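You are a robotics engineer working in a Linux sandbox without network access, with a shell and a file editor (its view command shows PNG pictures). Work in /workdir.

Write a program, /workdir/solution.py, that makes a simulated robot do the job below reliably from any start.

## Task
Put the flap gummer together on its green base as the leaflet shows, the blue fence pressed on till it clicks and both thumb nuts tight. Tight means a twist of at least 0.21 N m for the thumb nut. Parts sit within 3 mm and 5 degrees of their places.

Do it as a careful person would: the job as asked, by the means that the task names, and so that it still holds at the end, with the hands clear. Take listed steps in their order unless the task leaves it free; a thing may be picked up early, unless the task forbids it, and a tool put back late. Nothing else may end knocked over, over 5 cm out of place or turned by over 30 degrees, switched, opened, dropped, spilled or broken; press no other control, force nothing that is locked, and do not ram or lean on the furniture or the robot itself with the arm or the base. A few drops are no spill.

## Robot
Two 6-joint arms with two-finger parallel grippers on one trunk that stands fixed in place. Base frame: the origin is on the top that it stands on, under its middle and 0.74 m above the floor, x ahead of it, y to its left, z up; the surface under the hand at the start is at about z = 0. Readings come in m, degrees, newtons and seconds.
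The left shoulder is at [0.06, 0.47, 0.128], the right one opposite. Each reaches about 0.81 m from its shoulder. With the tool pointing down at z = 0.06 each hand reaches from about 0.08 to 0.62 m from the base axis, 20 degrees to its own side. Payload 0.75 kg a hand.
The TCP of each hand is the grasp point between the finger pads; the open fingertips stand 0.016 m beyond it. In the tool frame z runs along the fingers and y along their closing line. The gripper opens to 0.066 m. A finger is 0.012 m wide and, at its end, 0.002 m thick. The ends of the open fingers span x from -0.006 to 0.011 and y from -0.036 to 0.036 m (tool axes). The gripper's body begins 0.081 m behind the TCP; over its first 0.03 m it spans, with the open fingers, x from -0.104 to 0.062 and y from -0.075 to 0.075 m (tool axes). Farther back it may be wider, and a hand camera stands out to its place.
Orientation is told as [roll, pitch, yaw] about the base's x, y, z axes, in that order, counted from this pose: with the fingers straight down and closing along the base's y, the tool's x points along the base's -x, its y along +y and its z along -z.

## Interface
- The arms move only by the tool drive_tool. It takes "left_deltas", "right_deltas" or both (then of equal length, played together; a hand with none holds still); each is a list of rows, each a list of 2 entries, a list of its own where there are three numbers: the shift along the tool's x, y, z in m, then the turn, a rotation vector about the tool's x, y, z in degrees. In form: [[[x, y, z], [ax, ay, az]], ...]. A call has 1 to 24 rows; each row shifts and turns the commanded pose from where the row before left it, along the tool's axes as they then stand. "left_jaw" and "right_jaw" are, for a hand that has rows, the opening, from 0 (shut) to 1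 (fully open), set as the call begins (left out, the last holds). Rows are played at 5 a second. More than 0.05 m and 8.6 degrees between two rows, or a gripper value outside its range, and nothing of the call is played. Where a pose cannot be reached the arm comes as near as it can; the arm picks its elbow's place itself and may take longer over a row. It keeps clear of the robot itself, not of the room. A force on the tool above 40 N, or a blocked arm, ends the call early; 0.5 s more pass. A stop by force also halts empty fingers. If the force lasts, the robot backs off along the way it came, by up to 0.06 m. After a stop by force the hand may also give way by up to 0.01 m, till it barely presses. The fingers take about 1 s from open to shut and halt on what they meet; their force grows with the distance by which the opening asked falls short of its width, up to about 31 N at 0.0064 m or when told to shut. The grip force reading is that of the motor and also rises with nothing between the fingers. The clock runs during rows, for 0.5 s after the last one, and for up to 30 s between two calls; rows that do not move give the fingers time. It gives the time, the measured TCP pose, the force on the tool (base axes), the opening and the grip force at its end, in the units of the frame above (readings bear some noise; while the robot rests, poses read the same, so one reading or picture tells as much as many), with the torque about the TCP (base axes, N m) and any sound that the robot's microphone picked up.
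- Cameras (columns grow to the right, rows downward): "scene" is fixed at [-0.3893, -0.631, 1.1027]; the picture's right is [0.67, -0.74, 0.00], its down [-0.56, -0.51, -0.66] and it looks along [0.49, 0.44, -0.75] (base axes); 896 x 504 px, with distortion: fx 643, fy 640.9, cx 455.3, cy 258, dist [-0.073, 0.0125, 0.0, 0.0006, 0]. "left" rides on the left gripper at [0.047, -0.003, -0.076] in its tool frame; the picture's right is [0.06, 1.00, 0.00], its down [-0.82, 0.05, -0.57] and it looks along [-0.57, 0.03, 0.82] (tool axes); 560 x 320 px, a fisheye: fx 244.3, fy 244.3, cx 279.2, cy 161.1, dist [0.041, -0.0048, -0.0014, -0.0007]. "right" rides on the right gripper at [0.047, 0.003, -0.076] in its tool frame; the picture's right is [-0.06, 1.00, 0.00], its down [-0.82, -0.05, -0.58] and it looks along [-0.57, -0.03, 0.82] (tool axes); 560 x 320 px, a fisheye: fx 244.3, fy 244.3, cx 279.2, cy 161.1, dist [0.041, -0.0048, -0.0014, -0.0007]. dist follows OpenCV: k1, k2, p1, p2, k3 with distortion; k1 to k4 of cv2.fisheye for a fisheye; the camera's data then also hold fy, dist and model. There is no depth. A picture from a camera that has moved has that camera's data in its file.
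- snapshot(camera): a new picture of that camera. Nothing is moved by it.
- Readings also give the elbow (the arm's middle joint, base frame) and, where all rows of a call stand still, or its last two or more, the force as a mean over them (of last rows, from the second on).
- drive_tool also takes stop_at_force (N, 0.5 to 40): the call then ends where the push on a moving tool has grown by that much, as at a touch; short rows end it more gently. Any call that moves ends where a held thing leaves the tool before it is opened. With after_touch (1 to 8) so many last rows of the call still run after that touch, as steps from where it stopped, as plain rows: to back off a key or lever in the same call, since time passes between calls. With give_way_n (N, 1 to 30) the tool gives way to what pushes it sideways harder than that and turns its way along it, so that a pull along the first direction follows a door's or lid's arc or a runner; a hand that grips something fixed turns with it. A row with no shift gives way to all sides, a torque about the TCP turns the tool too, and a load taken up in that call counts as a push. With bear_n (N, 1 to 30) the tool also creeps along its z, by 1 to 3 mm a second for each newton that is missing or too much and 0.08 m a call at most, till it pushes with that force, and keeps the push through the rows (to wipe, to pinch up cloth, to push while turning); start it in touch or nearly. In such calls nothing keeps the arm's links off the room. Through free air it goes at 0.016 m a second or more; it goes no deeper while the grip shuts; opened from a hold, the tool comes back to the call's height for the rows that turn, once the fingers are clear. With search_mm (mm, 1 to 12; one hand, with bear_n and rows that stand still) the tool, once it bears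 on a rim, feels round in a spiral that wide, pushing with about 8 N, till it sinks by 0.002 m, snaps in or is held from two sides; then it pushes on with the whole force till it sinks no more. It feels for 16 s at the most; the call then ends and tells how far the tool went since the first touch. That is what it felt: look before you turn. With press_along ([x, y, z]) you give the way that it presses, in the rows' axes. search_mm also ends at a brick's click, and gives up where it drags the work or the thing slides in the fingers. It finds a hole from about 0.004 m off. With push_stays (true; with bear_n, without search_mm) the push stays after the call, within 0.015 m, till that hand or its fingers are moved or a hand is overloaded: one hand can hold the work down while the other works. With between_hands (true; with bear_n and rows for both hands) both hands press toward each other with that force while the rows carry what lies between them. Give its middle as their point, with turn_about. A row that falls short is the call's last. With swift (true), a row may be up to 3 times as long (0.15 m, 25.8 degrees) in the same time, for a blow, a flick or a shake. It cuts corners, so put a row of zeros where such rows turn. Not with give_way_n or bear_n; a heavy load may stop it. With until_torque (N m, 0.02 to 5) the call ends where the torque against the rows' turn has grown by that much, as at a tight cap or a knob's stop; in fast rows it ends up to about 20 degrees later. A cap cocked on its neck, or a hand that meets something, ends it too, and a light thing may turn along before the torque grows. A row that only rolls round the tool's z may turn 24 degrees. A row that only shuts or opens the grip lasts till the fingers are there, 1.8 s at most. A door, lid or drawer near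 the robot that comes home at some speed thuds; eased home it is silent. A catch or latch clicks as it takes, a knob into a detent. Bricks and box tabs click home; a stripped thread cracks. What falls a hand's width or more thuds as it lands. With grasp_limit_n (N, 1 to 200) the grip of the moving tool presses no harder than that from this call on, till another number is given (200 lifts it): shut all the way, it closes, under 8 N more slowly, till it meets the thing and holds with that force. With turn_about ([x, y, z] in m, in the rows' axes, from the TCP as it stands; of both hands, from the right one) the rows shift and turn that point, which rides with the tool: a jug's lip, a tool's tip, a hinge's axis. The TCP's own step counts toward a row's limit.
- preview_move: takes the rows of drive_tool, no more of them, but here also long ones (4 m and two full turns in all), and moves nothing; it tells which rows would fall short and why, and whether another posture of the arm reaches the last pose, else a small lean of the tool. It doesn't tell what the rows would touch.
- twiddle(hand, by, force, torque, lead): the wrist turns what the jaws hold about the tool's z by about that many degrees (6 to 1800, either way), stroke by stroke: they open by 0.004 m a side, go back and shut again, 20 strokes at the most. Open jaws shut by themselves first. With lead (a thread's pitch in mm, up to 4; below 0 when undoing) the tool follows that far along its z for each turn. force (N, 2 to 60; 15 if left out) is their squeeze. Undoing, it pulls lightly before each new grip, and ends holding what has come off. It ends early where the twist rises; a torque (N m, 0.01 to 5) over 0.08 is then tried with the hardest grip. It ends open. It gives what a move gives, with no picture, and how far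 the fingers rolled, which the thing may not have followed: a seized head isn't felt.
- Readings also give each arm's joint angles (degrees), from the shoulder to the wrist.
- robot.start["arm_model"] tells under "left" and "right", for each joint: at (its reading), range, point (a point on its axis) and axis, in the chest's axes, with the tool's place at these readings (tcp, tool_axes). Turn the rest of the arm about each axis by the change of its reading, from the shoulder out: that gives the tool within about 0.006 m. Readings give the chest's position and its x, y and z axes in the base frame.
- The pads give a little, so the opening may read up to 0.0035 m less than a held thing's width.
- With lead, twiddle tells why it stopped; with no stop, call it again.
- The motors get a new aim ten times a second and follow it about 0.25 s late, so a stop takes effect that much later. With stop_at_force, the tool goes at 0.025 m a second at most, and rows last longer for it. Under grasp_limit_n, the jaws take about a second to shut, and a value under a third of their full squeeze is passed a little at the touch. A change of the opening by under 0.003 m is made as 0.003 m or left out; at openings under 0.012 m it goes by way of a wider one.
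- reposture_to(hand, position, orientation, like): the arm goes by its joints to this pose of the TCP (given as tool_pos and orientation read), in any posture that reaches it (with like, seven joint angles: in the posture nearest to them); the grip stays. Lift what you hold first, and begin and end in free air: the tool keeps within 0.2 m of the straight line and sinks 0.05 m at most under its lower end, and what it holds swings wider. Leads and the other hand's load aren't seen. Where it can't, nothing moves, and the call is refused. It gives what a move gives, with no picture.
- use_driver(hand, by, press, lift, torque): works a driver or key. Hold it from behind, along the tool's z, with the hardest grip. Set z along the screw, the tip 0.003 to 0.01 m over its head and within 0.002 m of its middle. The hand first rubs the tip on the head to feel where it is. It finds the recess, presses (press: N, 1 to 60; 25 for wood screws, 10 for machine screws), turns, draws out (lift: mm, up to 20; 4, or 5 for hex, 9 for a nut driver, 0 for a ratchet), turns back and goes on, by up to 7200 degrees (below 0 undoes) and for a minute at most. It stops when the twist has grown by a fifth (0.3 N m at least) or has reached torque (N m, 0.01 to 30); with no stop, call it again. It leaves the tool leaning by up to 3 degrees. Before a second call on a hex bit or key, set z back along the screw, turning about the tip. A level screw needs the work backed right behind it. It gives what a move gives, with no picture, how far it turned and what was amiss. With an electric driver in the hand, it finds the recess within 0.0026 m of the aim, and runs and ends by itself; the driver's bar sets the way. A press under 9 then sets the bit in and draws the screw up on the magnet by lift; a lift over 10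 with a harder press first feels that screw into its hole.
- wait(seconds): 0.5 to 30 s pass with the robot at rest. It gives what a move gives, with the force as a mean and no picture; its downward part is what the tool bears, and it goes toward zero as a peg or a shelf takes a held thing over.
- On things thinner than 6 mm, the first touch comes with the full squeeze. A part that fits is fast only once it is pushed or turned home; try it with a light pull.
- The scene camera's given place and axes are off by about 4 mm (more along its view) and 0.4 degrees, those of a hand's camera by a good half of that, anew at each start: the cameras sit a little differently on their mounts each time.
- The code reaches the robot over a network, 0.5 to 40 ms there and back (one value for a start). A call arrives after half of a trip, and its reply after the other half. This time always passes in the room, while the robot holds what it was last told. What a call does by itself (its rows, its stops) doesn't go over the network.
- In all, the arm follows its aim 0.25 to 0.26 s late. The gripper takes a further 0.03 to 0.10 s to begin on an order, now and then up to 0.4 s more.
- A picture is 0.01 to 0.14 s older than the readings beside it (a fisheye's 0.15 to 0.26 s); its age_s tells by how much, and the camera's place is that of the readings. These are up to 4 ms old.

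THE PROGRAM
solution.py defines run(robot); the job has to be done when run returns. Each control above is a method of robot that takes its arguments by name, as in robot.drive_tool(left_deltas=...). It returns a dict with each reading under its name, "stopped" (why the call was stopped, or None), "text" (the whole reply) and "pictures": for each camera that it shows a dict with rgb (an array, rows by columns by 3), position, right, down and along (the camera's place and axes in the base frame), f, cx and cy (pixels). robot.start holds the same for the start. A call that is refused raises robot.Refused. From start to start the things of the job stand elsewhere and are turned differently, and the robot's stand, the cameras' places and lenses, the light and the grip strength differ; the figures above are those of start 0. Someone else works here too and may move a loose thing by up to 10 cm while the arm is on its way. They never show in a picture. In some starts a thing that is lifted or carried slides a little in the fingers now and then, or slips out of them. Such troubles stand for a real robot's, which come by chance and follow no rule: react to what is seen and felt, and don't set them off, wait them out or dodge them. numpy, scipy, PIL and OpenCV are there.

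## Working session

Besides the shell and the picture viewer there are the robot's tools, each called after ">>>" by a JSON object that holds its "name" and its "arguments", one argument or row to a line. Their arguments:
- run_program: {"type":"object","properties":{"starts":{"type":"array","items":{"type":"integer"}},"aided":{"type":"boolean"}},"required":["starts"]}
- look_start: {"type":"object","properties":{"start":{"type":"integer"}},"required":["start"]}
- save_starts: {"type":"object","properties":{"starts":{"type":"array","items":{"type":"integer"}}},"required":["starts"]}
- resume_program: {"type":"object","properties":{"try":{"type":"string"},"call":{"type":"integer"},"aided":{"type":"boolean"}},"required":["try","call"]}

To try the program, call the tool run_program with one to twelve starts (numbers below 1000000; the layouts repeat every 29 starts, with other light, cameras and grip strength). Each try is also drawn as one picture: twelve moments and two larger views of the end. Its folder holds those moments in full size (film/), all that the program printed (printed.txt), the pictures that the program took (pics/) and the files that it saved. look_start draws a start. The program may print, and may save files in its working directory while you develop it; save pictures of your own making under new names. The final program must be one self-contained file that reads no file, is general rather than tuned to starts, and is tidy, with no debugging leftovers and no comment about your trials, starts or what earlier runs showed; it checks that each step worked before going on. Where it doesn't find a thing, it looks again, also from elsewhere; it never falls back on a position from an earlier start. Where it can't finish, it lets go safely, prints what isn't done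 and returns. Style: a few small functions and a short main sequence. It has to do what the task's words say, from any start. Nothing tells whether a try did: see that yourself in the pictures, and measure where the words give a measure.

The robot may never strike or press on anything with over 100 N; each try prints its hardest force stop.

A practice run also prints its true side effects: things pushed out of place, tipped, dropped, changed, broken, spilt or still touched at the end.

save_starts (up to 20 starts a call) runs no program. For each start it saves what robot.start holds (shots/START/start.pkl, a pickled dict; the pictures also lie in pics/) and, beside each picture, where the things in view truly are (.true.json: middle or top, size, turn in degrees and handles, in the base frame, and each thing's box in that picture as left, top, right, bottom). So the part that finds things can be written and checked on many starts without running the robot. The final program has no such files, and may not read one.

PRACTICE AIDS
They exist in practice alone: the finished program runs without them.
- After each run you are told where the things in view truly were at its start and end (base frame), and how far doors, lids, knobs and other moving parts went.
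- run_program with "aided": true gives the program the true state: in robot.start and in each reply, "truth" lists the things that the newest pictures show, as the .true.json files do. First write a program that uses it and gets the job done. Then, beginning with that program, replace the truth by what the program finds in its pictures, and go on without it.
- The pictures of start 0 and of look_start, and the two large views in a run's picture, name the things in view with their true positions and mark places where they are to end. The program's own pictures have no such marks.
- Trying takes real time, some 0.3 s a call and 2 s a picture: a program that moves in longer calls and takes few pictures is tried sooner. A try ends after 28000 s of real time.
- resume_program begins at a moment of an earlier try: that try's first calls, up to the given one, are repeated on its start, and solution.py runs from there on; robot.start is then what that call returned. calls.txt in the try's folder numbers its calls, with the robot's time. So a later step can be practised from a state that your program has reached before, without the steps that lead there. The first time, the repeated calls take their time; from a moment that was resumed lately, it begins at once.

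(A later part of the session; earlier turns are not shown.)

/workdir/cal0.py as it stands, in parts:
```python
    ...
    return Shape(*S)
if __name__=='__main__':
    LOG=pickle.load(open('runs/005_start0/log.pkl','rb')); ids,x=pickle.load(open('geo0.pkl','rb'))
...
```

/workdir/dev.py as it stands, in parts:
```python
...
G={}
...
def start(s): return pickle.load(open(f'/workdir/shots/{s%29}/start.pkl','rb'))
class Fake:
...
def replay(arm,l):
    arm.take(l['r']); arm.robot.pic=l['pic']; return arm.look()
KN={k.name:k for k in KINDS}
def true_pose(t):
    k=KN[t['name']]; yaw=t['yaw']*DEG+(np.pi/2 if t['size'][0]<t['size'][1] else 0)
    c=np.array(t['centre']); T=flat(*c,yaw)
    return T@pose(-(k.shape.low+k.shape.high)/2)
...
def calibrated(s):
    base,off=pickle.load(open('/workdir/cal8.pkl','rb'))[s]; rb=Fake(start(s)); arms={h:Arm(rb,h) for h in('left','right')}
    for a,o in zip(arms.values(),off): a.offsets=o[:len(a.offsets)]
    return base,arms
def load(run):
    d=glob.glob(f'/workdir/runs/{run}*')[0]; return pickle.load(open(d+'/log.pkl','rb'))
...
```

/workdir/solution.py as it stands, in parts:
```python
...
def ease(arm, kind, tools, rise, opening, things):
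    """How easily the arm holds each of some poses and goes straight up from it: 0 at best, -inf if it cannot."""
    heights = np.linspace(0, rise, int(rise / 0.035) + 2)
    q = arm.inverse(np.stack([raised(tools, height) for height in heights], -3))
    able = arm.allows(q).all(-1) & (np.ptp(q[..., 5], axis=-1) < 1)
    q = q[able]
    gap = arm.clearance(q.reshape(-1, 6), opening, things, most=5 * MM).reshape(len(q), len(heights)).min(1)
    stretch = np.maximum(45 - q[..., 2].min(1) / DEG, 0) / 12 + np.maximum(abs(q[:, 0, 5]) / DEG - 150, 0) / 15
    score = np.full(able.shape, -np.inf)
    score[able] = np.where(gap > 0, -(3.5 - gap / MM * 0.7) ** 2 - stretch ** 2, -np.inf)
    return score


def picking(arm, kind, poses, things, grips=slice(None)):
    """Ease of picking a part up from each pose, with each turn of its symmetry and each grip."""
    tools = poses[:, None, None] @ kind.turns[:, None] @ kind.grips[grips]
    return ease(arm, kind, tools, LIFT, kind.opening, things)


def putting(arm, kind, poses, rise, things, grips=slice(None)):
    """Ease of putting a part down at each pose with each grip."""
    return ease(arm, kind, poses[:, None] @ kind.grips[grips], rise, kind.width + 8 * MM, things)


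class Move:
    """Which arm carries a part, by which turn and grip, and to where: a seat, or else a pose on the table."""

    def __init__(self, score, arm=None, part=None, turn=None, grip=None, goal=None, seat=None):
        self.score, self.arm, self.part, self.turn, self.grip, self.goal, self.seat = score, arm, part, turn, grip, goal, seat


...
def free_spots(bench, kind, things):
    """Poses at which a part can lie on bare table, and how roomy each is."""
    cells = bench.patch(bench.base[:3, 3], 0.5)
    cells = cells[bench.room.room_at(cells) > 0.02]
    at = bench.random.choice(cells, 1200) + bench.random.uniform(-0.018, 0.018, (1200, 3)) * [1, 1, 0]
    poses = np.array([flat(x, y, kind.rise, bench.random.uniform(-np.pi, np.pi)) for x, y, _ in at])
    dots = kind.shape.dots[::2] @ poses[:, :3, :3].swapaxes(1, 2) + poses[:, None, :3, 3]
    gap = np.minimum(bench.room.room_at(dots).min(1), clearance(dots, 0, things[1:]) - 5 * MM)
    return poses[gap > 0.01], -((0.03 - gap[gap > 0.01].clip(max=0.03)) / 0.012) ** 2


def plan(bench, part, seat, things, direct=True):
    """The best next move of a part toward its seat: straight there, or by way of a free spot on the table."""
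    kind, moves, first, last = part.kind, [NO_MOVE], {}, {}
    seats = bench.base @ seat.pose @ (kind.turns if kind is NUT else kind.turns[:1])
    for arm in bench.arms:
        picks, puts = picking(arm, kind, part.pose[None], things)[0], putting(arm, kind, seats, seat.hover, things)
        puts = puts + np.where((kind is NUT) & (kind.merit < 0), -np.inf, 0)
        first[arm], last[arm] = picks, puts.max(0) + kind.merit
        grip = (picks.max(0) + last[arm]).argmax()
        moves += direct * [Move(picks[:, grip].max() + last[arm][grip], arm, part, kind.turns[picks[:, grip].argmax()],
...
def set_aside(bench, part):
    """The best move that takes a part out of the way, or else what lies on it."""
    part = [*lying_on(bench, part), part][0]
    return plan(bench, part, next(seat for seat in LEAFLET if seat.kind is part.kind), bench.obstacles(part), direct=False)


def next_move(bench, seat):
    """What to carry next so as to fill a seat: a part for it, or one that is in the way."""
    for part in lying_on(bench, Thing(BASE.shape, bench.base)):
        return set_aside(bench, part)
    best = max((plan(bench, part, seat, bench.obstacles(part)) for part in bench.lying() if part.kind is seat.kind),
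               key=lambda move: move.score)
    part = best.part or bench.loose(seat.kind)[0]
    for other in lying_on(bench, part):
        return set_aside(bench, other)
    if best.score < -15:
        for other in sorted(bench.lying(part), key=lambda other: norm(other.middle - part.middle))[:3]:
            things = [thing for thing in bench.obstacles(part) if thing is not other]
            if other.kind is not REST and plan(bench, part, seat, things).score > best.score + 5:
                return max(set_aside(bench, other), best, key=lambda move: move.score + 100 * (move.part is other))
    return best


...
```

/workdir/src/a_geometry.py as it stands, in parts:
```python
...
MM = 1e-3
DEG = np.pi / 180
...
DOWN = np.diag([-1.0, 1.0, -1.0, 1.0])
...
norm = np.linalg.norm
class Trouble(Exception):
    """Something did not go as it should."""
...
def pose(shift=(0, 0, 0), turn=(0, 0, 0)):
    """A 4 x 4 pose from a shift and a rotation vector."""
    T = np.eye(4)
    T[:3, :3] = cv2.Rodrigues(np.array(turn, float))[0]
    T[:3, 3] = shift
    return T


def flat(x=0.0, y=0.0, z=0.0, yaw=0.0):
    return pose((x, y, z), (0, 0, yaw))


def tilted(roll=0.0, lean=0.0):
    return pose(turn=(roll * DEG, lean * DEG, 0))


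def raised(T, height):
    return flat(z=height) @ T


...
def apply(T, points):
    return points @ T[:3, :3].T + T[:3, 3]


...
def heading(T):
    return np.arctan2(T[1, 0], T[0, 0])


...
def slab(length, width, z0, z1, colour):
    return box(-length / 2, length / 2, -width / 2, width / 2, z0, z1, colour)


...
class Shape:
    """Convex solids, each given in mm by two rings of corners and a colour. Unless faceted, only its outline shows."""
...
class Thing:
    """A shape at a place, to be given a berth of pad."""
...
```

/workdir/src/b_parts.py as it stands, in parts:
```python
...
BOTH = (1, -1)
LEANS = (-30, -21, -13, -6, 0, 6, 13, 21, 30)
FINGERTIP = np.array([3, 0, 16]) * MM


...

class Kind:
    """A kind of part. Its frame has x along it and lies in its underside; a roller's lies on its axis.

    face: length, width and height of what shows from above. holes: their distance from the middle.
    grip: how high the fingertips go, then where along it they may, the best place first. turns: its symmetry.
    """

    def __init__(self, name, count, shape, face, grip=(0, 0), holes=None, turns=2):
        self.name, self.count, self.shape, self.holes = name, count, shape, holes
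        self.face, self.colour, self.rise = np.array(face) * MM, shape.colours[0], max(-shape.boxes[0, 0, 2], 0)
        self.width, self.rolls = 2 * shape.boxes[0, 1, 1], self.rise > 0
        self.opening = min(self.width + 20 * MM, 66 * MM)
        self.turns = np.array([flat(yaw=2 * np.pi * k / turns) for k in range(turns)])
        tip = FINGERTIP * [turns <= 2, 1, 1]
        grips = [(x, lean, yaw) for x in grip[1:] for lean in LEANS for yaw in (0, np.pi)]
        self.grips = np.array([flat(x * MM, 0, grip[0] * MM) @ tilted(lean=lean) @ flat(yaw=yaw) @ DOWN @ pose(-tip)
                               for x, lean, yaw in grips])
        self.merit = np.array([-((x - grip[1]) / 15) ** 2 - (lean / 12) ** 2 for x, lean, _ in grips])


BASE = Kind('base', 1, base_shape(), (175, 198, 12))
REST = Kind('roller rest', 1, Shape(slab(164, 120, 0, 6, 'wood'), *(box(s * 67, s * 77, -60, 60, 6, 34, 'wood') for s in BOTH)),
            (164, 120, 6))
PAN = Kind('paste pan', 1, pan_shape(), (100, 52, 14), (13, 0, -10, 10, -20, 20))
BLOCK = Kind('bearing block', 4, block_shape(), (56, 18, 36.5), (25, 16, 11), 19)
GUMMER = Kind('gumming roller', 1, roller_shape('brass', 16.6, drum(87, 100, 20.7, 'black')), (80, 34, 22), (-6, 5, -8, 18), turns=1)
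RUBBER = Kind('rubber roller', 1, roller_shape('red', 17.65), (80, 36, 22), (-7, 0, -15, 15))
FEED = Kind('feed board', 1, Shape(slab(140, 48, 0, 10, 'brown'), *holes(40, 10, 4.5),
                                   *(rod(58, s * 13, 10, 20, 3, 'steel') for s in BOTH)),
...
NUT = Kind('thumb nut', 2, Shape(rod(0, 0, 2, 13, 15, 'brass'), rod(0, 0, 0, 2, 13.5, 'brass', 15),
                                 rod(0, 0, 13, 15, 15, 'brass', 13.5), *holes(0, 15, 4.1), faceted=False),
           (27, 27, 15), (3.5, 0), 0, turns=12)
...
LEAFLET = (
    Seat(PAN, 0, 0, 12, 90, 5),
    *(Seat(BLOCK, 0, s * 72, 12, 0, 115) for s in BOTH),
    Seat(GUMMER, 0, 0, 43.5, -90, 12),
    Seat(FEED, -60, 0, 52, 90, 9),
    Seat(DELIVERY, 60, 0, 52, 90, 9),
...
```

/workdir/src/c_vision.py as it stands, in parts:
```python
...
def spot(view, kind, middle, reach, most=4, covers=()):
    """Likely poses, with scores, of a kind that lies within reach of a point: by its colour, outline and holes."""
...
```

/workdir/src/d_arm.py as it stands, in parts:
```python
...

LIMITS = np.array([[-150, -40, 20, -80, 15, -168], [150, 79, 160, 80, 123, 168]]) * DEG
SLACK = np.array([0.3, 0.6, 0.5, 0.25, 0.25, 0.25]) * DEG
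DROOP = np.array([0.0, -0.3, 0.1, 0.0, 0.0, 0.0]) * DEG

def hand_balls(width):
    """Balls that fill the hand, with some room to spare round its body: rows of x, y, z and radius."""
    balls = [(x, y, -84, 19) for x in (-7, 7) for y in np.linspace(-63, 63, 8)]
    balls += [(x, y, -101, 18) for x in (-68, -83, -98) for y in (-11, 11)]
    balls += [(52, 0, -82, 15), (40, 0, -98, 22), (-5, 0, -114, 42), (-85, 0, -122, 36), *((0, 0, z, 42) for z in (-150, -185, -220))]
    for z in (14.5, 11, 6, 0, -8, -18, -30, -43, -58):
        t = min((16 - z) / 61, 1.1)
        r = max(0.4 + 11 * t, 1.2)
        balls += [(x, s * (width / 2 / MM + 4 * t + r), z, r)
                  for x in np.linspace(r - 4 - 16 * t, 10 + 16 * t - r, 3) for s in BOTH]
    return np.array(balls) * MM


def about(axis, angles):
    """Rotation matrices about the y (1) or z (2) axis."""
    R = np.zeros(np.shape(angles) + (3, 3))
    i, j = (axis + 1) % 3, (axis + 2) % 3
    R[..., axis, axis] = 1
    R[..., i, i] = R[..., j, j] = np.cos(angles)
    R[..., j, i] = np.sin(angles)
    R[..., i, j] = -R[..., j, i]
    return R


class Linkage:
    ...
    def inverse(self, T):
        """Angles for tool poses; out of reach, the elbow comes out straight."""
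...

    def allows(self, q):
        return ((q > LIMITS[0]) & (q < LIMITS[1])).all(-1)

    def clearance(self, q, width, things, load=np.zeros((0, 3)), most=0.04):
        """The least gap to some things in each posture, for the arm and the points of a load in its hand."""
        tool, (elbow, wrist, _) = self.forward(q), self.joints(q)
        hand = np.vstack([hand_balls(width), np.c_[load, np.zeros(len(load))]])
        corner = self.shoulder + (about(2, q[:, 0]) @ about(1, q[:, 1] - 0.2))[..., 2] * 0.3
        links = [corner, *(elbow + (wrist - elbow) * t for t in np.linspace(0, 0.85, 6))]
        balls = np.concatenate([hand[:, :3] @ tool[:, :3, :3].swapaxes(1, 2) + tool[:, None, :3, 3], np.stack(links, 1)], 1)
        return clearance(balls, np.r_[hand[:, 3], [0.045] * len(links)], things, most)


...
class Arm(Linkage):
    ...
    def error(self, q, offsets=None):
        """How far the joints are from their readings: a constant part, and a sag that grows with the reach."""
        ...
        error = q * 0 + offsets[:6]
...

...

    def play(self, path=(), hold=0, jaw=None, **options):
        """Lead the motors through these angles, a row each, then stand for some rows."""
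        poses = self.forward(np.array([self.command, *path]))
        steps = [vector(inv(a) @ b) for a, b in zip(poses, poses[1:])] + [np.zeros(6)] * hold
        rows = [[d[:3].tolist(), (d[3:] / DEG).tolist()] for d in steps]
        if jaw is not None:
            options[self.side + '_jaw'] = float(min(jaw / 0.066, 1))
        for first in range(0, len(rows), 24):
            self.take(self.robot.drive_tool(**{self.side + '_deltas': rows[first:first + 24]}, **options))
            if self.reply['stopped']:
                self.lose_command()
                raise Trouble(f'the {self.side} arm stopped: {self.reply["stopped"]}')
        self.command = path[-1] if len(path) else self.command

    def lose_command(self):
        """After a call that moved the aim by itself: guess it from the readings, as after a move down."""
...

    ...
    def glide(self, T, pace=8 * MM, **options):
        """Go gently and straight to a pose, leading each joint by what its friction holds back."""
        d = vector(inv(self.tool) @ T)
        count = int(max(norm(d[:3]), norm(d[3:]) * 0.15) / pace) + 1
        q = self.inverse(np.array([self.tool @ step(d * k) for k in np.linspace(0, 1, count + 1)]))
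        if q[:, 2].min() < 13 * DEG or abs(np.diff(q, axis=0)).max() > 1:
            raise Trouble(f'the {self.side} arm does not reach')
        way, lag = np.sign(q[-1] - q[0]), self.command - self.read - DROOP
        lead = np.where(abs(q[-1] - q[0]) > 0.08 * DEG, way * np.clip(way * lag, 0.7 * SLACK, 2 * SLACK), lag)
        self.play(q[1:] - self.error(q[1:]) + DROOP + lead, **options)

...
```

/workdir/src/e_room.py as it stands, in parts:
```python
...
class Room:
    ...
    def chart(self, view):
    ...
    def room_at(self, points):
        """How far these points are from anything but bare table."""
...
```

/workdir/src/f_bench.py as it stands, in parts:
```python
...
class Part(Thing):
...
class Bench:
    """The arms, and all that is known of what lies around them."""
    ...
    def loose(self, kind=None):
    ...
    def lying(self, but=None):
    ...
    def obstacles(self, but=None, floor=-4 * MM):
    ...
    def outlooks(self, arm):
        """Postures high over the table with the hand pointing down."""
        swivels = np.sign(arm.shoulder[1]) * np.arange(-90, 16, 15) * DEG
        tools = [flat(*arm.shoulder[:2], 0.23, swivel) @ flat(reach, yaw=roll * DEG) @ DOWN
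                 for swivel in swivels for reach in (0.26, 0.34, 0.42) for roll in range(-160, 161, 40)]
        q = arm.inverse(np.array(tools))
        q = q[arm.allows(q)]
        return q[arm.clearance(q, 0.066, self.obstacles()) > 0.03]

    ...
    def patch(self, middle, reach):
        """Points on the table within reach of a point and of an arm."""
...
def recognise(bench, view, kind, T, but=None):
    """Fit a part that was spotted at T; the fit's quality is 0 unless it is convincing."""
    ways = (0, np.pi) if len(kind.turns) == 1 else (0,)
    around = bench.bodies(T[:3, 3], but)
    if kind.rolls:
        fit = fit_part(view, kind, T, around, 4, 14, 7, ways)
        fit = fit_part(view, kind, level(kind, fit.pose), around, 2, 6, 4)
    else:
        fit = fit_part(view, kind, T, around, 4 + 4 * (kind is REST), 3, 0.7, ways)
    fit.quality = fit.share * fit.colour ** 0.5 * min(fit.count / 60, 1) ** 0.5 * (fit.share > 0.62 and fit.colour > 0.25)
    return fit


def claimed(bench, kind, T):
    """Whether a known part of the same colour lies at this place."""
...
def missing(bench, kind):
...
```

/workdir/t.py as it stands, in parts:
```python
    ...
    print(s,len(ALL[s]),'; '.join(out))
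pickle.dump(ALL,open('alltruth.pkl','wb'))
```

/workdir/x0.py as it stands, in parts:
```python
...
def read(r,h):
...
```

```bash
cd /workdir && python - <<'EOF'
p='/workdir/src/b_parts.py'; s=open(p).read()
s=s.replace("""LEANS = (-30, -21, -13, -6, 0, 6, 13, 21, 30)
FINGERTIP = np.array([3, 0, 16]) * MM
""","""LEANS = (0, *(s * lean for lean in (6, 13, 20, 27, 34, 41, 48, 54) for s in BOTH))
""")
a=s.index("class Kind:"); b=s.index("BASE = Kind(")
s=s[:a]+'''def grip_pose(x, depth, lean, yaw, across, off_axis):
    """The tool's pose on a part, with the fingertips reaching down to a height (mm), leaning about their closing line."""
    height = depth + 6 * np.cos(lean * DEG) + 5 * abs(np.sin(lean * DEG))
    return flat(x * MM, 0, height * MM, across) @ tilted(lean=lean) @ flat(yaw=yaw) @ DOWN @ pose((-off_axis, 0, -10 * MM))


class Kind:
    """A kind of part. Its frame has x along it and lies in its underside; a roller's lies on its axis.

    face: length, width and height of what shows from above. holes: their distance from the middle.
    grip: how high the fingertips go, then where along it they may, the best place first. turns: its symmetry.
    """

    def __init__(self, name, count, shape, face, grip=(0, 0), holes=None, turns=2):
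        self.name, self.count, self.shape, self.holes = name, count, shape, holes
        self.face, self.colour, self.rise = np.array(face) * MM, shape.colours[0], max(-shape.boxes[0, 0, 2], 0)
        self.rolls, self.symmetry = self.rise > 0, turns
        rolls = (0, -13, 13, -26, 26, -39, 39) if self.rolls else (0,)
        self.turns = np.array([tilted(roll) @ flat(yaw=2 * np.pi * k / turns) for roll in rolls for k in range(turns)])
        self.turn_merit = -(np.repeat(rolls, turns) / 20) ** 2
        places = [(x, 0) for x in grip[1:]] + [(0, 1)] * (turns == 2 and face[0] < 60)
        grips = [(x, ends, lean, yaw) for x, ends in places for lean in LEANS for yaw in (0, np.pi)]
        self.grips = np.array([grip_pose(x, grip[0] - 8 * ends * (grip[0] > 10), lean, yaw, ends * np.pi / 2, 3 * MM * (turns < 3))
                               for x, ends, lean, yaw in grips])
        x, ends, lean, _ = np.array(grips).T
        self.widths = 2 * np.where(ends, shape.boxes[0, 1, 0], shape.boxes[0, 1, 1])
        self.merit = -np.where(ends, 2, ((x - grip[1]) / 15) ** 2) - (lean / 13) ** 2
        self.seating = np.where((ends > 0) | (abs(lean) > (30 if turns < 3 else 0)), -np.inf, 0)


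'''+s[b:]
s=s.replace("(80, 34, 22), (-6, 5, -8, 18), turns=1)","(80, 34, 22), (-6, 5, -8, 18, -20, 30), turns=1)")
s=s.replace("(80, 36, 22), (-7, 0, -15, 15))","(80, 36, 22), (-7, 0, -15, 15, -30, 30))")
s=s.replace("(13, 0, -10, 10, -20, 20))","(13, 0, -12, 12, -24, 24, -36, 36))")
open(p,'w').write(s)

p='/workdir/src/d_arm.py'; s=open(p).read()
s=s.replace("""LIMITS = np.array([[-150, -40, 20, -80, 15, -168], [150, 79, 160, 80, 123, 168]]) * DEG
""","""LIMITS = np.array([[-75.7, -40, 20, -85, 15, -168], [75.7, 79, 160, 85, 123, 168]]) * DEG
""")
a=s.index("def hand_balls"); b=s.index("def about")
s=s[:a]+'''def hand_balls():
    """Balls that fill the shut hand, with some room to spare round its body: x, y, z, radius and the finger's side."""
    balls = [(x, y, -84, 19, 0) for x in (-7, 7) for y in np.linspace(-63, 63, 8)]
    balls += [(x, y, -101, 18, 0) for x in (-68, -83, -98) for y in (-11, 11)]
    balls += [(52, 0, -82, 15, 0), (40, 0, -98, 22, 0), (-5, 0, -114, 42, 0), (-85, 0, -122, 36, 0)]
    balls += [(0, 0, z, 42, 0) for z in (-150, -185, -220)]
    for z in (14.5, 11, 6, 0, -8, -18, -30, -43, -58):
        t = min((16 - z) / 61, 1.1)
        r = max(0.4 + 11 * t, 1.2)
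        balls += [(x, s * (4 * t + r), z, r, s) for x in np.linspace(r - 4 - 16 * t, 10 + 16 * t - r, 3) for s in BOTH]
    return np.array(balls) * [MM, MM, MM, MM, 1]


HAND = hand_balls()


'''+s[b:]
s=s.replace("""        hand = np.vstack([hand_balls(width), np.c_[load, np.zeros(len(load))]])
""","""        hand = np.vstack([HAND, np.pad(load, ((0, 0), (0, 2)))])
        local = hand[:, :3] + np.multiply.outer(width, np.outer(hand[:, 4], [0, 0.5, 0]))
""").replace("np.concatenate([hand[:, :3] @ tool","np.concatenate([local @ tool")
s=s.replace("""    def allows(self, q):
        return ((q > LIMITS[0]) & (q < LIMITS[1])).all(-1)

""","")
s=s.replace("""    def play(self,""","""    def room(self, q):
        \"\"\"How far each joint is from the end of its range.\"\"\"
        return np.minimum(q - self.error(q) - LIMITS[0], LIMITS[1] - q + self.error(q))

    def allows(self, q):
        return self.room(q).min(-1) > 0

    def play(self,""")
s=s.replace("""            if self.reply['stopped']:
                self.lose_command()
                raise Trouble(f'the {self.side} arm stopped: {self.reply["stopped"]}')
        self.command = path[-1] if len(path) else self.command
""","""            for why in (self.reply['stopped'], *(text for name, text in self.reply.items() if 'out of reach' in name)):
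                if why:
                    self.command, self.adrift = self.read, True
                    raise Trouble(f'the {self.side} arm stopped: {why}')
        self.command = path[-1] if len(path) else self.command
        if abs(self.command - self.read).max() > 5 * DEG:
            self.command, self.adrift = self.read, True
            raise Trouble(f'the {self.side} arm did not get where it was sent')
""")
s=s.replace("if q[:, 2].min() < 13 * DEG or abs(np.diff(q, axis=0)).max() > 1:","if (self.room(q[-1]) < np.array([-0.6, -2, -7, -20, -2, -6]) * DEG).any() or abs(np.diff(q, axis=0)).max() > 1:")
open(p,'w').write(s)

p='/workdir/src/f_bench.py'; s=open(p).read()
s=s.replace("np.arange(-90, 16, 15) * DEG","np.arange(-73, 18, 15) * DEG").replace("if len(kind.turns) == 1 else","if kind.symmetry == 1 else")
open(p,'w').write(s)
EOF
cat > src/g_plan.py <<'EOF'


# ---------------------------------------------------------------- planning

LIFT = 0.06


def ease(arm, tools, rise, opening, things):
    """How easily the arm holds each of some poses and goes straight up from it: 0 at best, -inf if it cannot."""
    heights = np.linspace(0, rise, int(rise / 0.035) + 2)
    q = arm.inverse(np.stack([raised(tools, height) for height in heights], -3))
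    room = arm.room(q).min(-2) / DEG
    able = (room.min(-1) > 0) & (np.ptp(q[..., 5], axis=-1) < 1)
    q, opening = q[able], np.broadcast_to(opening, able.shape)[able].repeat(len(heights))
    gap = arm.clearance(q.reshape(-1, 6), opening, things, most=5 * MM).reshape(len(q), len(heights)).min(1)
    strain = (np.maximum([2.5, 0, 25, 0, 4, 18] - room[able], 0) / [1.2, 1, 12, 1, 3, 15]).sum(1)
    score = np.full(able.shape, -np.inf)
    score[able] = np.where(gap > 0, -(3.5 - gap / MM * 0.7) ** 2 - strain ** 2, -np.inf)
    return score


def opening(width):
    return np.minimum(width + 18 * MM, 66 * MM)


def picking(arm, kind, poses, things, grips=slice(None), turns=slice(None)):
    """Ease of picking a part up from each pose, with each turn of its symmetry and each grip."""
    tools = poses[:, None, None] @ kind.turns[turns, None] @ kind.grips[grips]
    return ease(arm, tools, LIFT, opening(kind.widths[grips]), things) + kind.turn_merit[turns, None]


def putting(arm, kind, poses, rise, things, grips=slice(None)):
    """Ease of putting a part down at each pose with each grip."""
    return ease(arm, poses[:, None] @ kind.grips[grips], rise, kind.widths[grips] + 8 * MM, things)


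class Move:
    """Which arm carries a part, by which turn and grip, and to where: a seat, or else a pose on the table."""

    def __init__(self, score, arm=None, part=None, turn=0, grip=0, goal=None, seat=None):
        self.score, self.arm, self.part, self.turn, self.grip, self.goal, self.seat = score, arm, part, turn, grip, goal, seat


def best_of(moves):
    return max([Move(-np.inf), *moves], key=lambda move: move.score)


def free_spots(bench, kind, things):
    """Poses at which a part can lie on bare table, and how roomy each is."""
    cells = bench.patch(bench.base[:3, 3], 0.5)
    cells = cells[bench.room.room_at(cells) > 0.02]
    at = bench.random.choice(cells, 1200) + bench.random.uniform(-0.018, 0.018, (1200, 3)) * [1, 1, 0]
    poses = np.array([flat(x, y, kind.rise, bench.random.uniform(-np.pi, np.pi)) for x, y, _ in at])
    dots = kind.shape.dots[::2] @ poses[:, :3, :3].swapaxes(1, 2) + poses[:, None, :3, 3]
    gap = np.minimum(bench.room.room_at(dots).min(1), clearance(dots, 0, things[1:]) - 5 * MM)
    return poses[gap > 0.01], -((0.03 - gap[gap > 0.01].clip(max=0.03)) / 0.012) ** 2


def plan(bench, part, seat, things, direct=True):
    """The best next move of a part toward its seat: straight there, or by way of a free spot on the table."""
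    kind, moves, first, last = part.kind, [], {}, {}
    seats = bench.base @ seat.pose @ (kind.turns if kind is NUT else kind.turns[:1])
    for arm in bench.arms:
        picks = picking(arm, kind, part.pose[None], things)[0]
        puts = putting(arm, kind, seats, seat.hover, things) + kind.seating
        first[arm], last[arm] = picks, puts.max(0) + kind.merit
        totals = picks.max(0) + last[arm]
        grip = totals.argmax()
        moves += direct * [Move(totals[grip], arm, part, picks[:, grip].argmax(), grip, seats[puts[:, grip].argmax()], seat)]
    if best_of(moves).score > max(scores.max() for scores in last.values()) - 5:
        return best_of(moves)
    spots, onward = free_spots(bench, kind, things)
    ahead = [np.full(len(spots), -100)]
    for arm, scores in last.items():
        grips = np.argsort(-scores)[:3 if kind is not NUT else 1]
        again = picking(arm, kind, spots, [things[0], *bench.room.things], grips, slice(kind.symmetry))
        ahead.append((again.max(1) + scores[grips]).max(1))
    onward = onward + np.max(ahead, axis=0) - 3 - 2 * norm(spots[:, :2, 3] - bench.base[:2, 3], axis=1)
    for arm, picks in first.items():
        scores = picks.max(0) + kind.merit
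        grips = np.argsort(-scores)[:4]
        if scores.max() > -np.inf:
            totals = putting(arm, kind, spots, LIFT, things, grips) + scores[grips] + onward[:, None]
            at, grip = np.unravel_index(totals.argmax(), totals.shape)
            moves.append(Move(totals.max(), arm, part, picks[:, grips[grip]].argmax(), grips[grip], spots[at]))
    return best_of(moves)


def lying_on(bench, thing):
    """The loose parts that lie on a thing, or reach well over it."""
    length, width, _ = (thing.shape.high - thing.shape.low) / MM
    middle = (thing.shape.high + thing.shape.low) / 2 * [1, 1, 0]
    above = Thing(Shape(slab(length, width, -100, 200, 'white')), thing.pose @ pose(middle))
    return [part for part in bench.lying(thing) if part.kind is not REST and part.middle[2] > thing.pose[2, 3] + 5 * MM
            and clearance(apply(part.pose, part.shape.dots * [1, 0.3, 1])[None], 0, [above])[0] < -2 * MM]


def set_aside(bench, part):
    """The best move that takes a part out of the way, or else what lies on it."""
    part = [*lying_on(bench, part), part][0]
    return plan(bench, part, next(seat for seat in LEAFLET if seat.kind is part.kind), bench.obstacles(part), direct=False)


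def next_move(bench, seat):
    """What to carry next so as to fill a seat: a part for it, or one that is in the way."""
    parts = bench.loose(seat.kind)
    if not parts:
        raise Trouble(f'no {seat.kind.name} is to be seen')
    best = best_of(plan(bench, part, seat, bench.obstacles(part)) for part in parts)
    part = best.part or parts[0]
    for other in lying_on(bench, Thing(BASE.shape, bench.base)) + lying_on(bench, part):
        move = set_aside(bench, other)
        if move.part and other is not part:
            return move
    if best.score < -15:
        for other in sorted(bench.lying(part), key=lambda other: norm(other.middle - part.middle))[:3]:
            things = [thing for thing in bench.obstacles(part) if thing is not other]
            if other.kind is not REST and plan(bench, part, seat, things).score > best.score + 8:
                move = set_aside(bench, other)
                if move.part:
                    return move
    return best
EOF
cat > simplan.py <<'EOF'
from dev import *
ALL=pickle.load(open('alltruth.pkl','rb'))
FOUND=pickle.load(open('found.pkl','rb'))
def truth_bench(s):
    b=Bench(Fake(start(s))); 
    g=spot(b.scene,BASE,np.array([.3,0]),.4)
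    b.base=flat(*g[0][1][:2,3]) if g else flat(.26,.1)
    if s in FOUND:
        base,arms=calibrated(s); b.base=base
        for l in survey_log(s): b.room.chart(replay(arms[l['hand'] if 'hand' in l else l['side']],l))
    for t in ALL[s]:
        k=KN[t['name']]; T=true_pose(t)
        if not k.rolls: T[2,3]=0
        b.parts.append(Part(k,T))
    if s in FOUND:
        for name,T in FOUND[s]:
            k=KN[name]
            if k.rolls or name=='feed board':
                b.parts=[p for p in b.parts if p.kind is not k]
            if missing(b,k) and not claimed(b,k,T): b.parts.append(Part(k,T))
    b.headroom=.035
    return b
survey_log=survey
def describe(m):
    k=m.part.kind; G=k.turns[m.turn]@k.grips[m.grip]; lean=np.arccos(-G[2,2])/DEG
    return f"{k.name[-5:] if not k.rolls else k.name[:3]}/{m.arm.side[0]}{'' if m.seat else '*'}" + (f"({m.score:.0f},{lean:.0f}°,w{k.widths[m.grip]*1e3:.0f})" if m.score<-8 or lean>15 else '')
if __name__=='__main__':
  for s in map(int,sys.argv[1:]):
    t0=time.time(); b=truth_bench(s); out=[]
    for seat in LEAFLET:
        if not b.loose(seat.kind):
            p=Part(seat.kind,np.eye(4)); p.seat=seat; b.parts.append(p); out.append('?'); continue
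        for k in range(4):
            m=next_move(b,seat)
            if not m.part:
                p=b.loose(seat.kind)[0]; out.append(f'FAIL[{seat.kind.name} {(p.middle*1e3).round()} {heading(p.pose)/DEG:.0f}]'); p.seat=seat; break
            out.append(describe(m))
            if m.seat: m.part.seat=seat; break
            m.part.pose=m.goal
        else: out.append('LOOP'); b.loose(seat.kind)[0].seat=seat
    print(s,f'{time.time()-t0:.0f}s',' '.join(out),flush=True)
EOF
python -c "
import pickle
print(pickle.load(open('/workdir/runs/008_start0/log.pkl','rb'))[1].keys())"
(python simplan.py $(seq 0 2 28) > o1.txt 2>&1 &  python simplan.py $(seq 1 2 28) > o2.txt 2>&1; wait); sort -n o1.txt o2.txt
```

```text
dict_keys(['tag', 'h', 'c', 'q', 'r'])
                                                                                   ~^^^^^^^^
                                                                                   ~^^^^^^^^
                      ~~~~~~~~~~~^^^
                      ~~~~~~~~~~~^^^
    for l in survey_log(s): b.room.chart(replay(arms[l['hand'] if 'hand' in l else l['side']],l))
    for l in survey_log(s): b.room.chart(replay(arms[l['hand'] if 'hand' in l else l['side']],l))
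    t0=time.time(); b=truth_bench(s); out=[]
    t0=time.time(); b=truth_bench(s); out=[]
  File "/workdir/simplan.py", line 10, in truth_bench
  File "/workdir/simplan.py", line 10, in truth_bench
  File "/workdir/simplan.py", line 29, in <module>
  File "/workdir/simplan.py", line 29, in <module>
KeyError: 'side'
KeyError: 'side'
Traceback (most recent call last):
Traceback (most recent call last):
```

```bash
cd /workdir && sed -i "s/arms\[l\['hand'\] if 'hand' in l else l\['side'\]\]/arms[l['h']]/" simplan.py
(OMP_NUM_THREADS=1 python simplan.py $(seq 0 2 28) > o1.txt 2>&1 & OMP_NUM_THREADS=1 python simplan.py $(seq 1 2 28) > o2.txt 2>&1; wait); sort -n o1.txt o2.txt
```

```text
0 18s e pan/l block/l(-4,20°,w18) block/r gum/l board/l board/l fence/r block/r* block/l block/r*(-8,20°,w56) block/r rub/l g cap/r* g cap/l g cap/r*(-12,34°,w18) g cap/r e bar/l b nut/r*(-9,0°,w30) b nut/l b nut/r* b nut/r
1 13s e pan/l block/l block/r gum/l board/l board/l fence/r* fence/l block/r* block/l block/r(-3,20°,w18) rub/l g cap/l g cap/r e bar/l b nut/r* b nut/l b nut/r*(-8,20°,w30) b nut/l
2 12s e pan/l block/l block/l(-3,20°,w18) gum/l(-3,27°,w33) board/l board/l FAIL[paper fence [236.  72.   0.] 94] block/l block/r* block/l rub/l g cap/l g cap/r* g cap/l e bar/l b nut/l b nut/l* b nut/l
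3 15s e pan/l block/l block/r gum/l FAIL[feed board [ 70. 273.   0.] -94] board/l fence/r*(-9,6°,w14) fence/l block/l*(-11,27°,w56) block/l block/r rub/l g cap/r* g cap/l(-2,20°,w18) g cap/r FAIL[tie bar [599. 271.   0.] -157] b nut/l* b nut/l b nut/r
4 17s e pan/l block/l block/r gum/l board/l board/l fence/r*(-16,0°,w14) fence/l block/l*(-24,54°,w18) block/l block/r rub/l g cap/l g cap/r* g cap/r e bar/r(-6,27°,w24) b nut/l*(-15,41°,w30) b nut/l b nut/r* b nut/r
5 20s e pan/l block/l gum/l* block/l(-3,20°,w18) rub/l*(-14,18°,w36) gum/l board/l board/l block/l*(-20,27°,w18) rub/l*(-7,20°,w36) fence/r* fence/l block/l block/l(-7,27°,w18) rub/l g cap/r* g cap/l g cap/r*(-8,20°,w18) g cap/l e bar/l b nut/r* b nut/l b nut/r
6 18s e pan/l block/l block/r gum/l board/l rub/l* board/l fence/r* fence/l block/l(-4,20°,w18) block/l*(-10,27°,w56) block/r rub/l g cap/r* g cap/l g cap/r e bar/l b nut/l* b nut/l b nut/r*(-7,20°,w30) b nut/r
7 10s e pan/l block/l(-7,27°,w18) block/r gum/l board/l board/l fence/r*(-12,6°,w14) fence/l block/l*(-12,20°,w56) block/l block/r rub/l(-1,18°,w36) g cap/l g cap/r e bar/l b nut/l* b nut/l b nut/r
8 16s e pan/l block/r* block/l(-3,20°,w18) block/r gum/l(-2,26°,w33) board/l board/l FAIL[paper fence [149.   6.   0.] 50] block/r*(-103,0°,w18) block/l*(-11,27°,w56) block/l block/r rub/l g cap/r* g cap/l(-5,20°,w18) g cap/r e bar/l b nut/r*(-103,0°,w30) b nut/l*(-6,20°,w30) b nut/l b nut/r
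9 13s FAIL[paste pan [ 59. 133.   0.] 101] block/r*(-10,0°,w18) block/l(-4,20°,w18) block/r gum/l board/l board/l fence/r*(-10,6°,w14) fence/l block/r*(-103,0°,w18) block/l*(-14,34°,w56) block/l block/r rub/l g cap/l(-4,20°,w18) g cap/r e bar/l b nut/l* b nut/l b nut/r
10 13s e pan/l block/l block/l(-2,20°,w18) gum/l board/l board/l fence/r* fence/l block/r*(-9,20°,w56) block/l FAIL[bearing block [140. 147.   0.] -53] FAIL[rubber roller [551. 359.  18.] -174] g cap/l g cap/l e bar/l b nut/l b nut/r* b nut/l
11 12s e pan/l*(-9,20°,w52) e pan/l block/l(-3,20°,w18) block/r gum/l board/l board/l fence/r* fence/l block/r* block/l block/r rub/l g cap/l g cap/r e bar/l b nut/r* b nut/l b nut/r*(-11,27°,w30) b nut/r
12 20s e pan/l block/r*(-9,6°,w18) block/l(-3,20°,w18) block/r gum/l board/l board/l fence/r b nut/r*(-103,0°,w30) block/r*(-103,0°,w18) block/l*(-13,34°,w18) block/l block/r rub/l g cap/l g cap/r e bar/l b nut/l*(-16,41°,w30) b nut/l b nut/r*(-6,20°,w30) b nut/r
13 18s e pan/l block/l(-3,20°,w18) block/r gum/l board/l board/l fence/r* fence/l block/r* block/l block/l*(-8,13°,w56) block/r rub/l g cap/r* g cap/l g cap/r e bar/l b nut/r* b nut/l b nut/r* b nut/r
14 26s e pan/r*(-22,41°,w52) e pan/r block/l(-6,27°,w18) block/r gum/l(-2,26°,w33) board/l board/l fence/r*(-11,20°,w44) fence/r block/l*(-26,54°,w56) block/l block/r rub/l(-3,27°,w36) g cap/r*(-103,0°,w18) g cap/r*(-103,0°,w18) g cap/r*(-103,0°,w18) g cap/l*(-18,34°,w56) LOOP g cap/r e bar/l b nut/r*(-103,0°,w30) b nut/l*(-19,41°,w30) b nut/l FAIL[thumb nut [170. -68.   0.] 108]
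15 18s rub/l* e pan/l block/l block/r(-5,20°,w18) gum/l board/l board/l fence/r*(-6,20°,w14) fence/l block/r* block/l block/l* block/l rub/l g cap/r* g cap/l g cap/r(-6,27°,w18) e bar/l b nut/r* b nut/l b nut/r* b nut/l
16 22s e pan/l block/r*(-104,0°,w18) block/r*(-11,27°,w18) block/l block/r gum/l(-4,18°,w33) FAIL[feed board [297. 510.   0.] 173] board/l fence/r block/r*(-8,20°,w18) block/l block/r*(-12,34°,w18) block/r rub/l(-3,20°,w36) g cap/l(-3,20°,w18) g cap/r FAIL[tie bar [582. 244.   0.] -5] b nut/r*(-104,0°,w30) b nut/r*(-104,0°,w30) b nut/r*(-104,0°,w30) b nut/r*(-104,0°,w30) LOOP b nut/r
17 10s FAIL[paste pan [112. 141.   0.] 101] block/l block/r gum/l board/l FAIL[delivery board [635. 309.   0.] -173] fence/r*(-8,20°,w14) fence/l block/l*(-10,20°,w56) block/l block/r rub/l g cap/r* g cap/l g cap/r(-5,20°,w18) e bar/l b nut/l b nut/r
18 14s rub/l*(-7,18°,w36) e pan/l block/l(-2,20°,w18) block/r gum/l board/l board/l fence/r block/r*(-9,20°,w18) block/l block/r rub/l g cap/r* g cap/l g cap/r e bar/l b nut/r*(-19,48°,w30) b nut/l FAIL[thumb nut [121.  -5.   0.] 122]
19 17s rub/l*(-13,24°,w36) e pan/l block/l block/r gum/l board/l board/l fence/r* fence/l block/r* block/l block/r rub/l g cap/r* g cap/l g cap/r e bar/l b nut/r* b nut/l b nut/r
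20 18s rub/l* e pan/l block/l block/r gum/l(-8,39°,w33) board/l board/l fence/r block/l(-4,20°,w18) block/r*(-13,41°,w18) block/r rub/l g cap/r* g cap/l g cap/r e bar/l b nut/r*(-103,0°,w30) b nut/r*(-10,6°,w30) b nut/l b nut/r* b nut/r
21 11s e pan/l block/l block/r gum/l board/l board/l fence/r*(-12,0°,w14) fence/l(-10,6°,w14) block/l*(-9,20°,w56) block/l block/r rub/l g cap/l g cap/r e bar/l b nut/l*(-9,27°,w30) b nut/l b nut/r
22 13s rub/l*(-7,27°,w36) e pan/l block/l block/l gum/l board/l board/l fence/r* fence/l block/l(-3,20°,w18) block/r* block/l rub/l g cap/l g cap/l(-5,20°,w18) e bar/l b nut/r* b nut/l b nut/l*(-10,27°,w30) b nut/l
23 10s e pan/l block/l(-5,27°,w18) block/r gum/l*(-10,30°,w33) gum/l board/l board/l fence/r block/r* block/l block/r rub/l g cap/r g cap/r e bar/l b nut/r*(-7,20°,w30) b nut/l b nut/r
24 15s rub/l*(-9,14°,w36) e pan/l block/l block/r gum/l board/l board/l fence/r* fence/l block/r*(-103,0°,w18) block/r* block/l block/r rub/l g cap/l g cap/r e bar/l b nut/r* b nut/l b nut/r
25 16s e pan/l block/l(-2,20°,w18) block/r gum/l board/l board/l fence/r* fence/l block/l(-5,20°,w18) block/l*(-10,20°,w56) block/r rub/l g cap/r* g cap/l g cap/r(-5,20°,w18) e bar/l b nut/l* b nut/l b nut/r
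26 10s e pan/l block/l block/r gum/l board/l board/l FAIL[paper fence [95. 29.  0.] -80] block/r(-10,20°,w18) block/r rub/l g cap/l(-6,27°,w18) g cap/r e bar/l b nut/r*(-10,6°,w30) b nut/l b nut/r
27 9s e pan/l block/l block/r gum/l board/l board/l fence/r* fence/l block/l(-2,20°,w18) block/r rub/l g cap/r* g cap/l g cap/r(-5,27°,w18) e bar/l b nut/r*(-13,6°,w30) b nut/l* b nut/l b nut/r
28 13s e pan/l block/r* block/l(-2,20°,w18) block/r gum/l board/l board/l fence/r*(-11,20°,w14) fence/l block/l* block/l block/r rub/l(-5,27°,w36) g cap/r* g cap/l g cap/r e bar/l b nut/r*(-8,13°,w30) b nut/l b nut/r
```

```bash
cd /workdir && cat > diag.py <<'EOF'
from simplan import *
def names(b,things):
    out=[]
    for t in things:
        if isinstance(t,Part): out.append(t.kind.name)
        elif t in b.room.robot: out.append(f'robot{b.room.robot.index(t)}')
        elif t in b.room.things: out.append('wall' if b.room.things.index(t)==len(b.room.robot) else 'leaflet')
        elif t.shape is BASE.shape: out.append('base')
        elif t is things[0]: out.append('floor')
        else: out.append('built')
    return out
def diag(b,part):
    k=part.kind; things=b.obstacles(part); nm=names(b,things)
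    tools=(part.pose@k.turns[:,None]@k.grips).reshape(-1,4,4); w=np.tile(k.widths,len(k.turns))
    for a in b.arms:
        q0,q1=a.inverse(tools),a.inverse(raised(tools,LIFT)); ok=a.allows(q0)&a.allows(q1)
        if not ok.any(): print('   ',a.side,'no kinematics'); continue
        gaps=np.array([np.minimum(a.clearance(q0[ok],opening(w[ok]),[t]),a.clearance(q1[ok],opening(w[ok]),[t])) for t in things])
        best=np.argsort(-gaps.min(0))[:3]
        print('   ',a.side,ok.sum(),[(round(gaps[:,i].min()*1e3),nm[gaps[:,i].argmin()],round(np.arccos(-tools[ok][i][2,2])/DEG),round(w[ok][i]*1e3)) for i in best])
if __name__=='__main__':
  for s,name,xy,upto in [(2,'paper fence',(236,72),6),(3,'feed board',(70,273),4),(3,'tie bar',(599,271),12),(8,'paper fence',(149,6),6),(9,'paste pan',(59,133),0),(10,'bearing block',(140,147),8),(10,'rubber roller',(551,359),9),(14,'thumb nut',(170,-68),14),(16,'feed board',(297,510),4),(16,'tie bar',(582,244),12),(17,'paste pan',(112,141),0),(17,'delivery board',(635,309),5),(18,'thumb nut',(121,-5),14),(26,'paper fence',(95,29),6)]:
    b=truth_bench(s); part=min(b.loose(KN[name]),key=lambda p:norm(p.middle[:2]*1e3-xy))
    for seat in LEAFLET[:upto]:
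        c=[p for p in b.loose(seat.kind) if p is not part]
        if c: c[0].seat=seat
    print(s,name,xy,'base',b.base[:2,3],'corner',b.room.corner,[t.pose[:2,3] for t in b.room.things[len(b.room.robot)+1:]]); diag(b,part)
EOF
python diag.py
```

```text
2 paper fence (236, 72) base [0.291 0.172] corner [0.745 0.795] [array([0.55 , 0.175])]
    left 94 [(-3, 'base', 27, 14), (-3, 'base', 27, 14), (-3, 'base', 27, 14)]
    right 42 [(-3, 'base', 27, 14), (-3, 'base', 27, 14), (-3, 'base', 27, 14)]
3 feed board (70, 273) base [0.291 0.057] corner [0.745 0.64 ] [array([0.56, 0.02])]
    left no kinematics
    right no kinematics
3 tie bar (599, 271) base [0.291 0.057] corner [0.745 0.64 ] [array([0.56, 0.02])]
    left 174 [(-1, 'leaflet', 41, 24), (-1, 'leaflet', 41, 24), (-1, 'leaflet', 41, 24)]
    right no kinematics
8 paper fence (149, 6) base [0.275 0.041] corner [0.735 0.635] [array([ 0.465, -0.565]), array([0.54 , 0.035])]
    left 44 [(-8, 'built', 13, 14), (-8, 'built', 13, 14), (-8, 'built', 13, 14)]
    right 34 [(-13, 'built', 27, 14), (-13, 'built', 27, 14), (-13, 'built', 13, 44)]
9 paste pan (59, 133) base [0.291 0.041] corner [0.75 0.65] [array([0.565, 0.085])]
    left no kinematics
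    right no kinematics
10 bearing block (140, 147) base [0.242 0.14 ] corner [0.685 0.73 ] [array([0.46, 0.12])]
    left 101 [(-8, 'built', 0, 56), (-8, 'built', 0, 56), (-8, 'built', 6, 18)]
    right 36 [(-11, 'built', 34, 18), (-11, 'built', 34, 18), (-11, 'built', 34, 18)]
10 rubber roller (551, 359) base [0.242 0.14 ] corner [0.685 0.73 ] [array([0.46, 0.12])]
    left 1072 [(-14, 'leaflet', 39, 36), (-14, 'leaflet', 39, 36), (-14, 'leaflet', 39, 36)]
    right no kinematics
14 thumb nut (170, -68) base [0.275 0.007] corner [0.73  0.585] [array([ 0.55, -0.01])]
    left 80 [(-3, 'built', 13, 30), (-3, 'built', 13, 30), (-6, 'base', 13, 30)]
    right 190 [(0, 'built', 0, 30), (0, 'built', 0, 30), (-1, 'base', 6, 30)]
16 feed board (297, 510) base [0.225 0.007] corner [0.685 0.58 ] [array([ 0.42, -0.61]), array([ 0.495, -0.01 ])]
    left 105 [(-1, 'wall', 41, 48), (-2, 'wall', 34, 48), (-3, 'wall', 41, 48)]
    right no kinematics
16 tie bar (582, 244) base [0.225 0.007] corner [0.685 0.58 ] [array([ 0.42, -0.61]), array([ 0.495, -0.01 ])]
    left 146 [(-1, 'leaflet', 41, 24), (-1, 'leaflet', 41, 24), (-1, 'leaflet', 41, 24)]
    right no kinematics
17 paste pan (112, 141) base [0.308 0.024] corner [0.745 0.645] [array([0.555, 0.04 ])]
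    left no kinematics
    right no kinematics
17 delivery board (635, 309) base [0.308 0.024] corner [0.745 0.645] [array([0.555, 0.04 ])]
    left 132 [(-8, 'leaflet', 41, 48), (-8, 'leaflet', 41, 48), (-8, 'leaflet', 41, 48)]
    right no kinematics
18 thumb nut (121, -5) base [ 0.252 -0.003] corner [0.69 0.59] [array([ 0.415, -0.615]), array([0.49 , 0.005])]
    left 80 [(-1, 'built', 20, 30), (-1, 'built', 20, 30), (-9, 'built', 27, 30)]
    right 80 [(-1, 'built', 20, 30), (-1, 'built', 20, 30), (-9, 'built', 27, 30)]
26 paper fence (95, 29) base [ 0.258 -0.025] corner [0.695 0.6  ] [array([ 0.5  , -0.035])]
    left 20 [(-6, 'built', 27, 44), (-6, 'built', 27, 44), (-15, 'built', 34, 44)]
    right 16 [(-15, 'built', 34, 44), (-15, 'built', 34, 44), (-15, 'built', 41, 44)]
```

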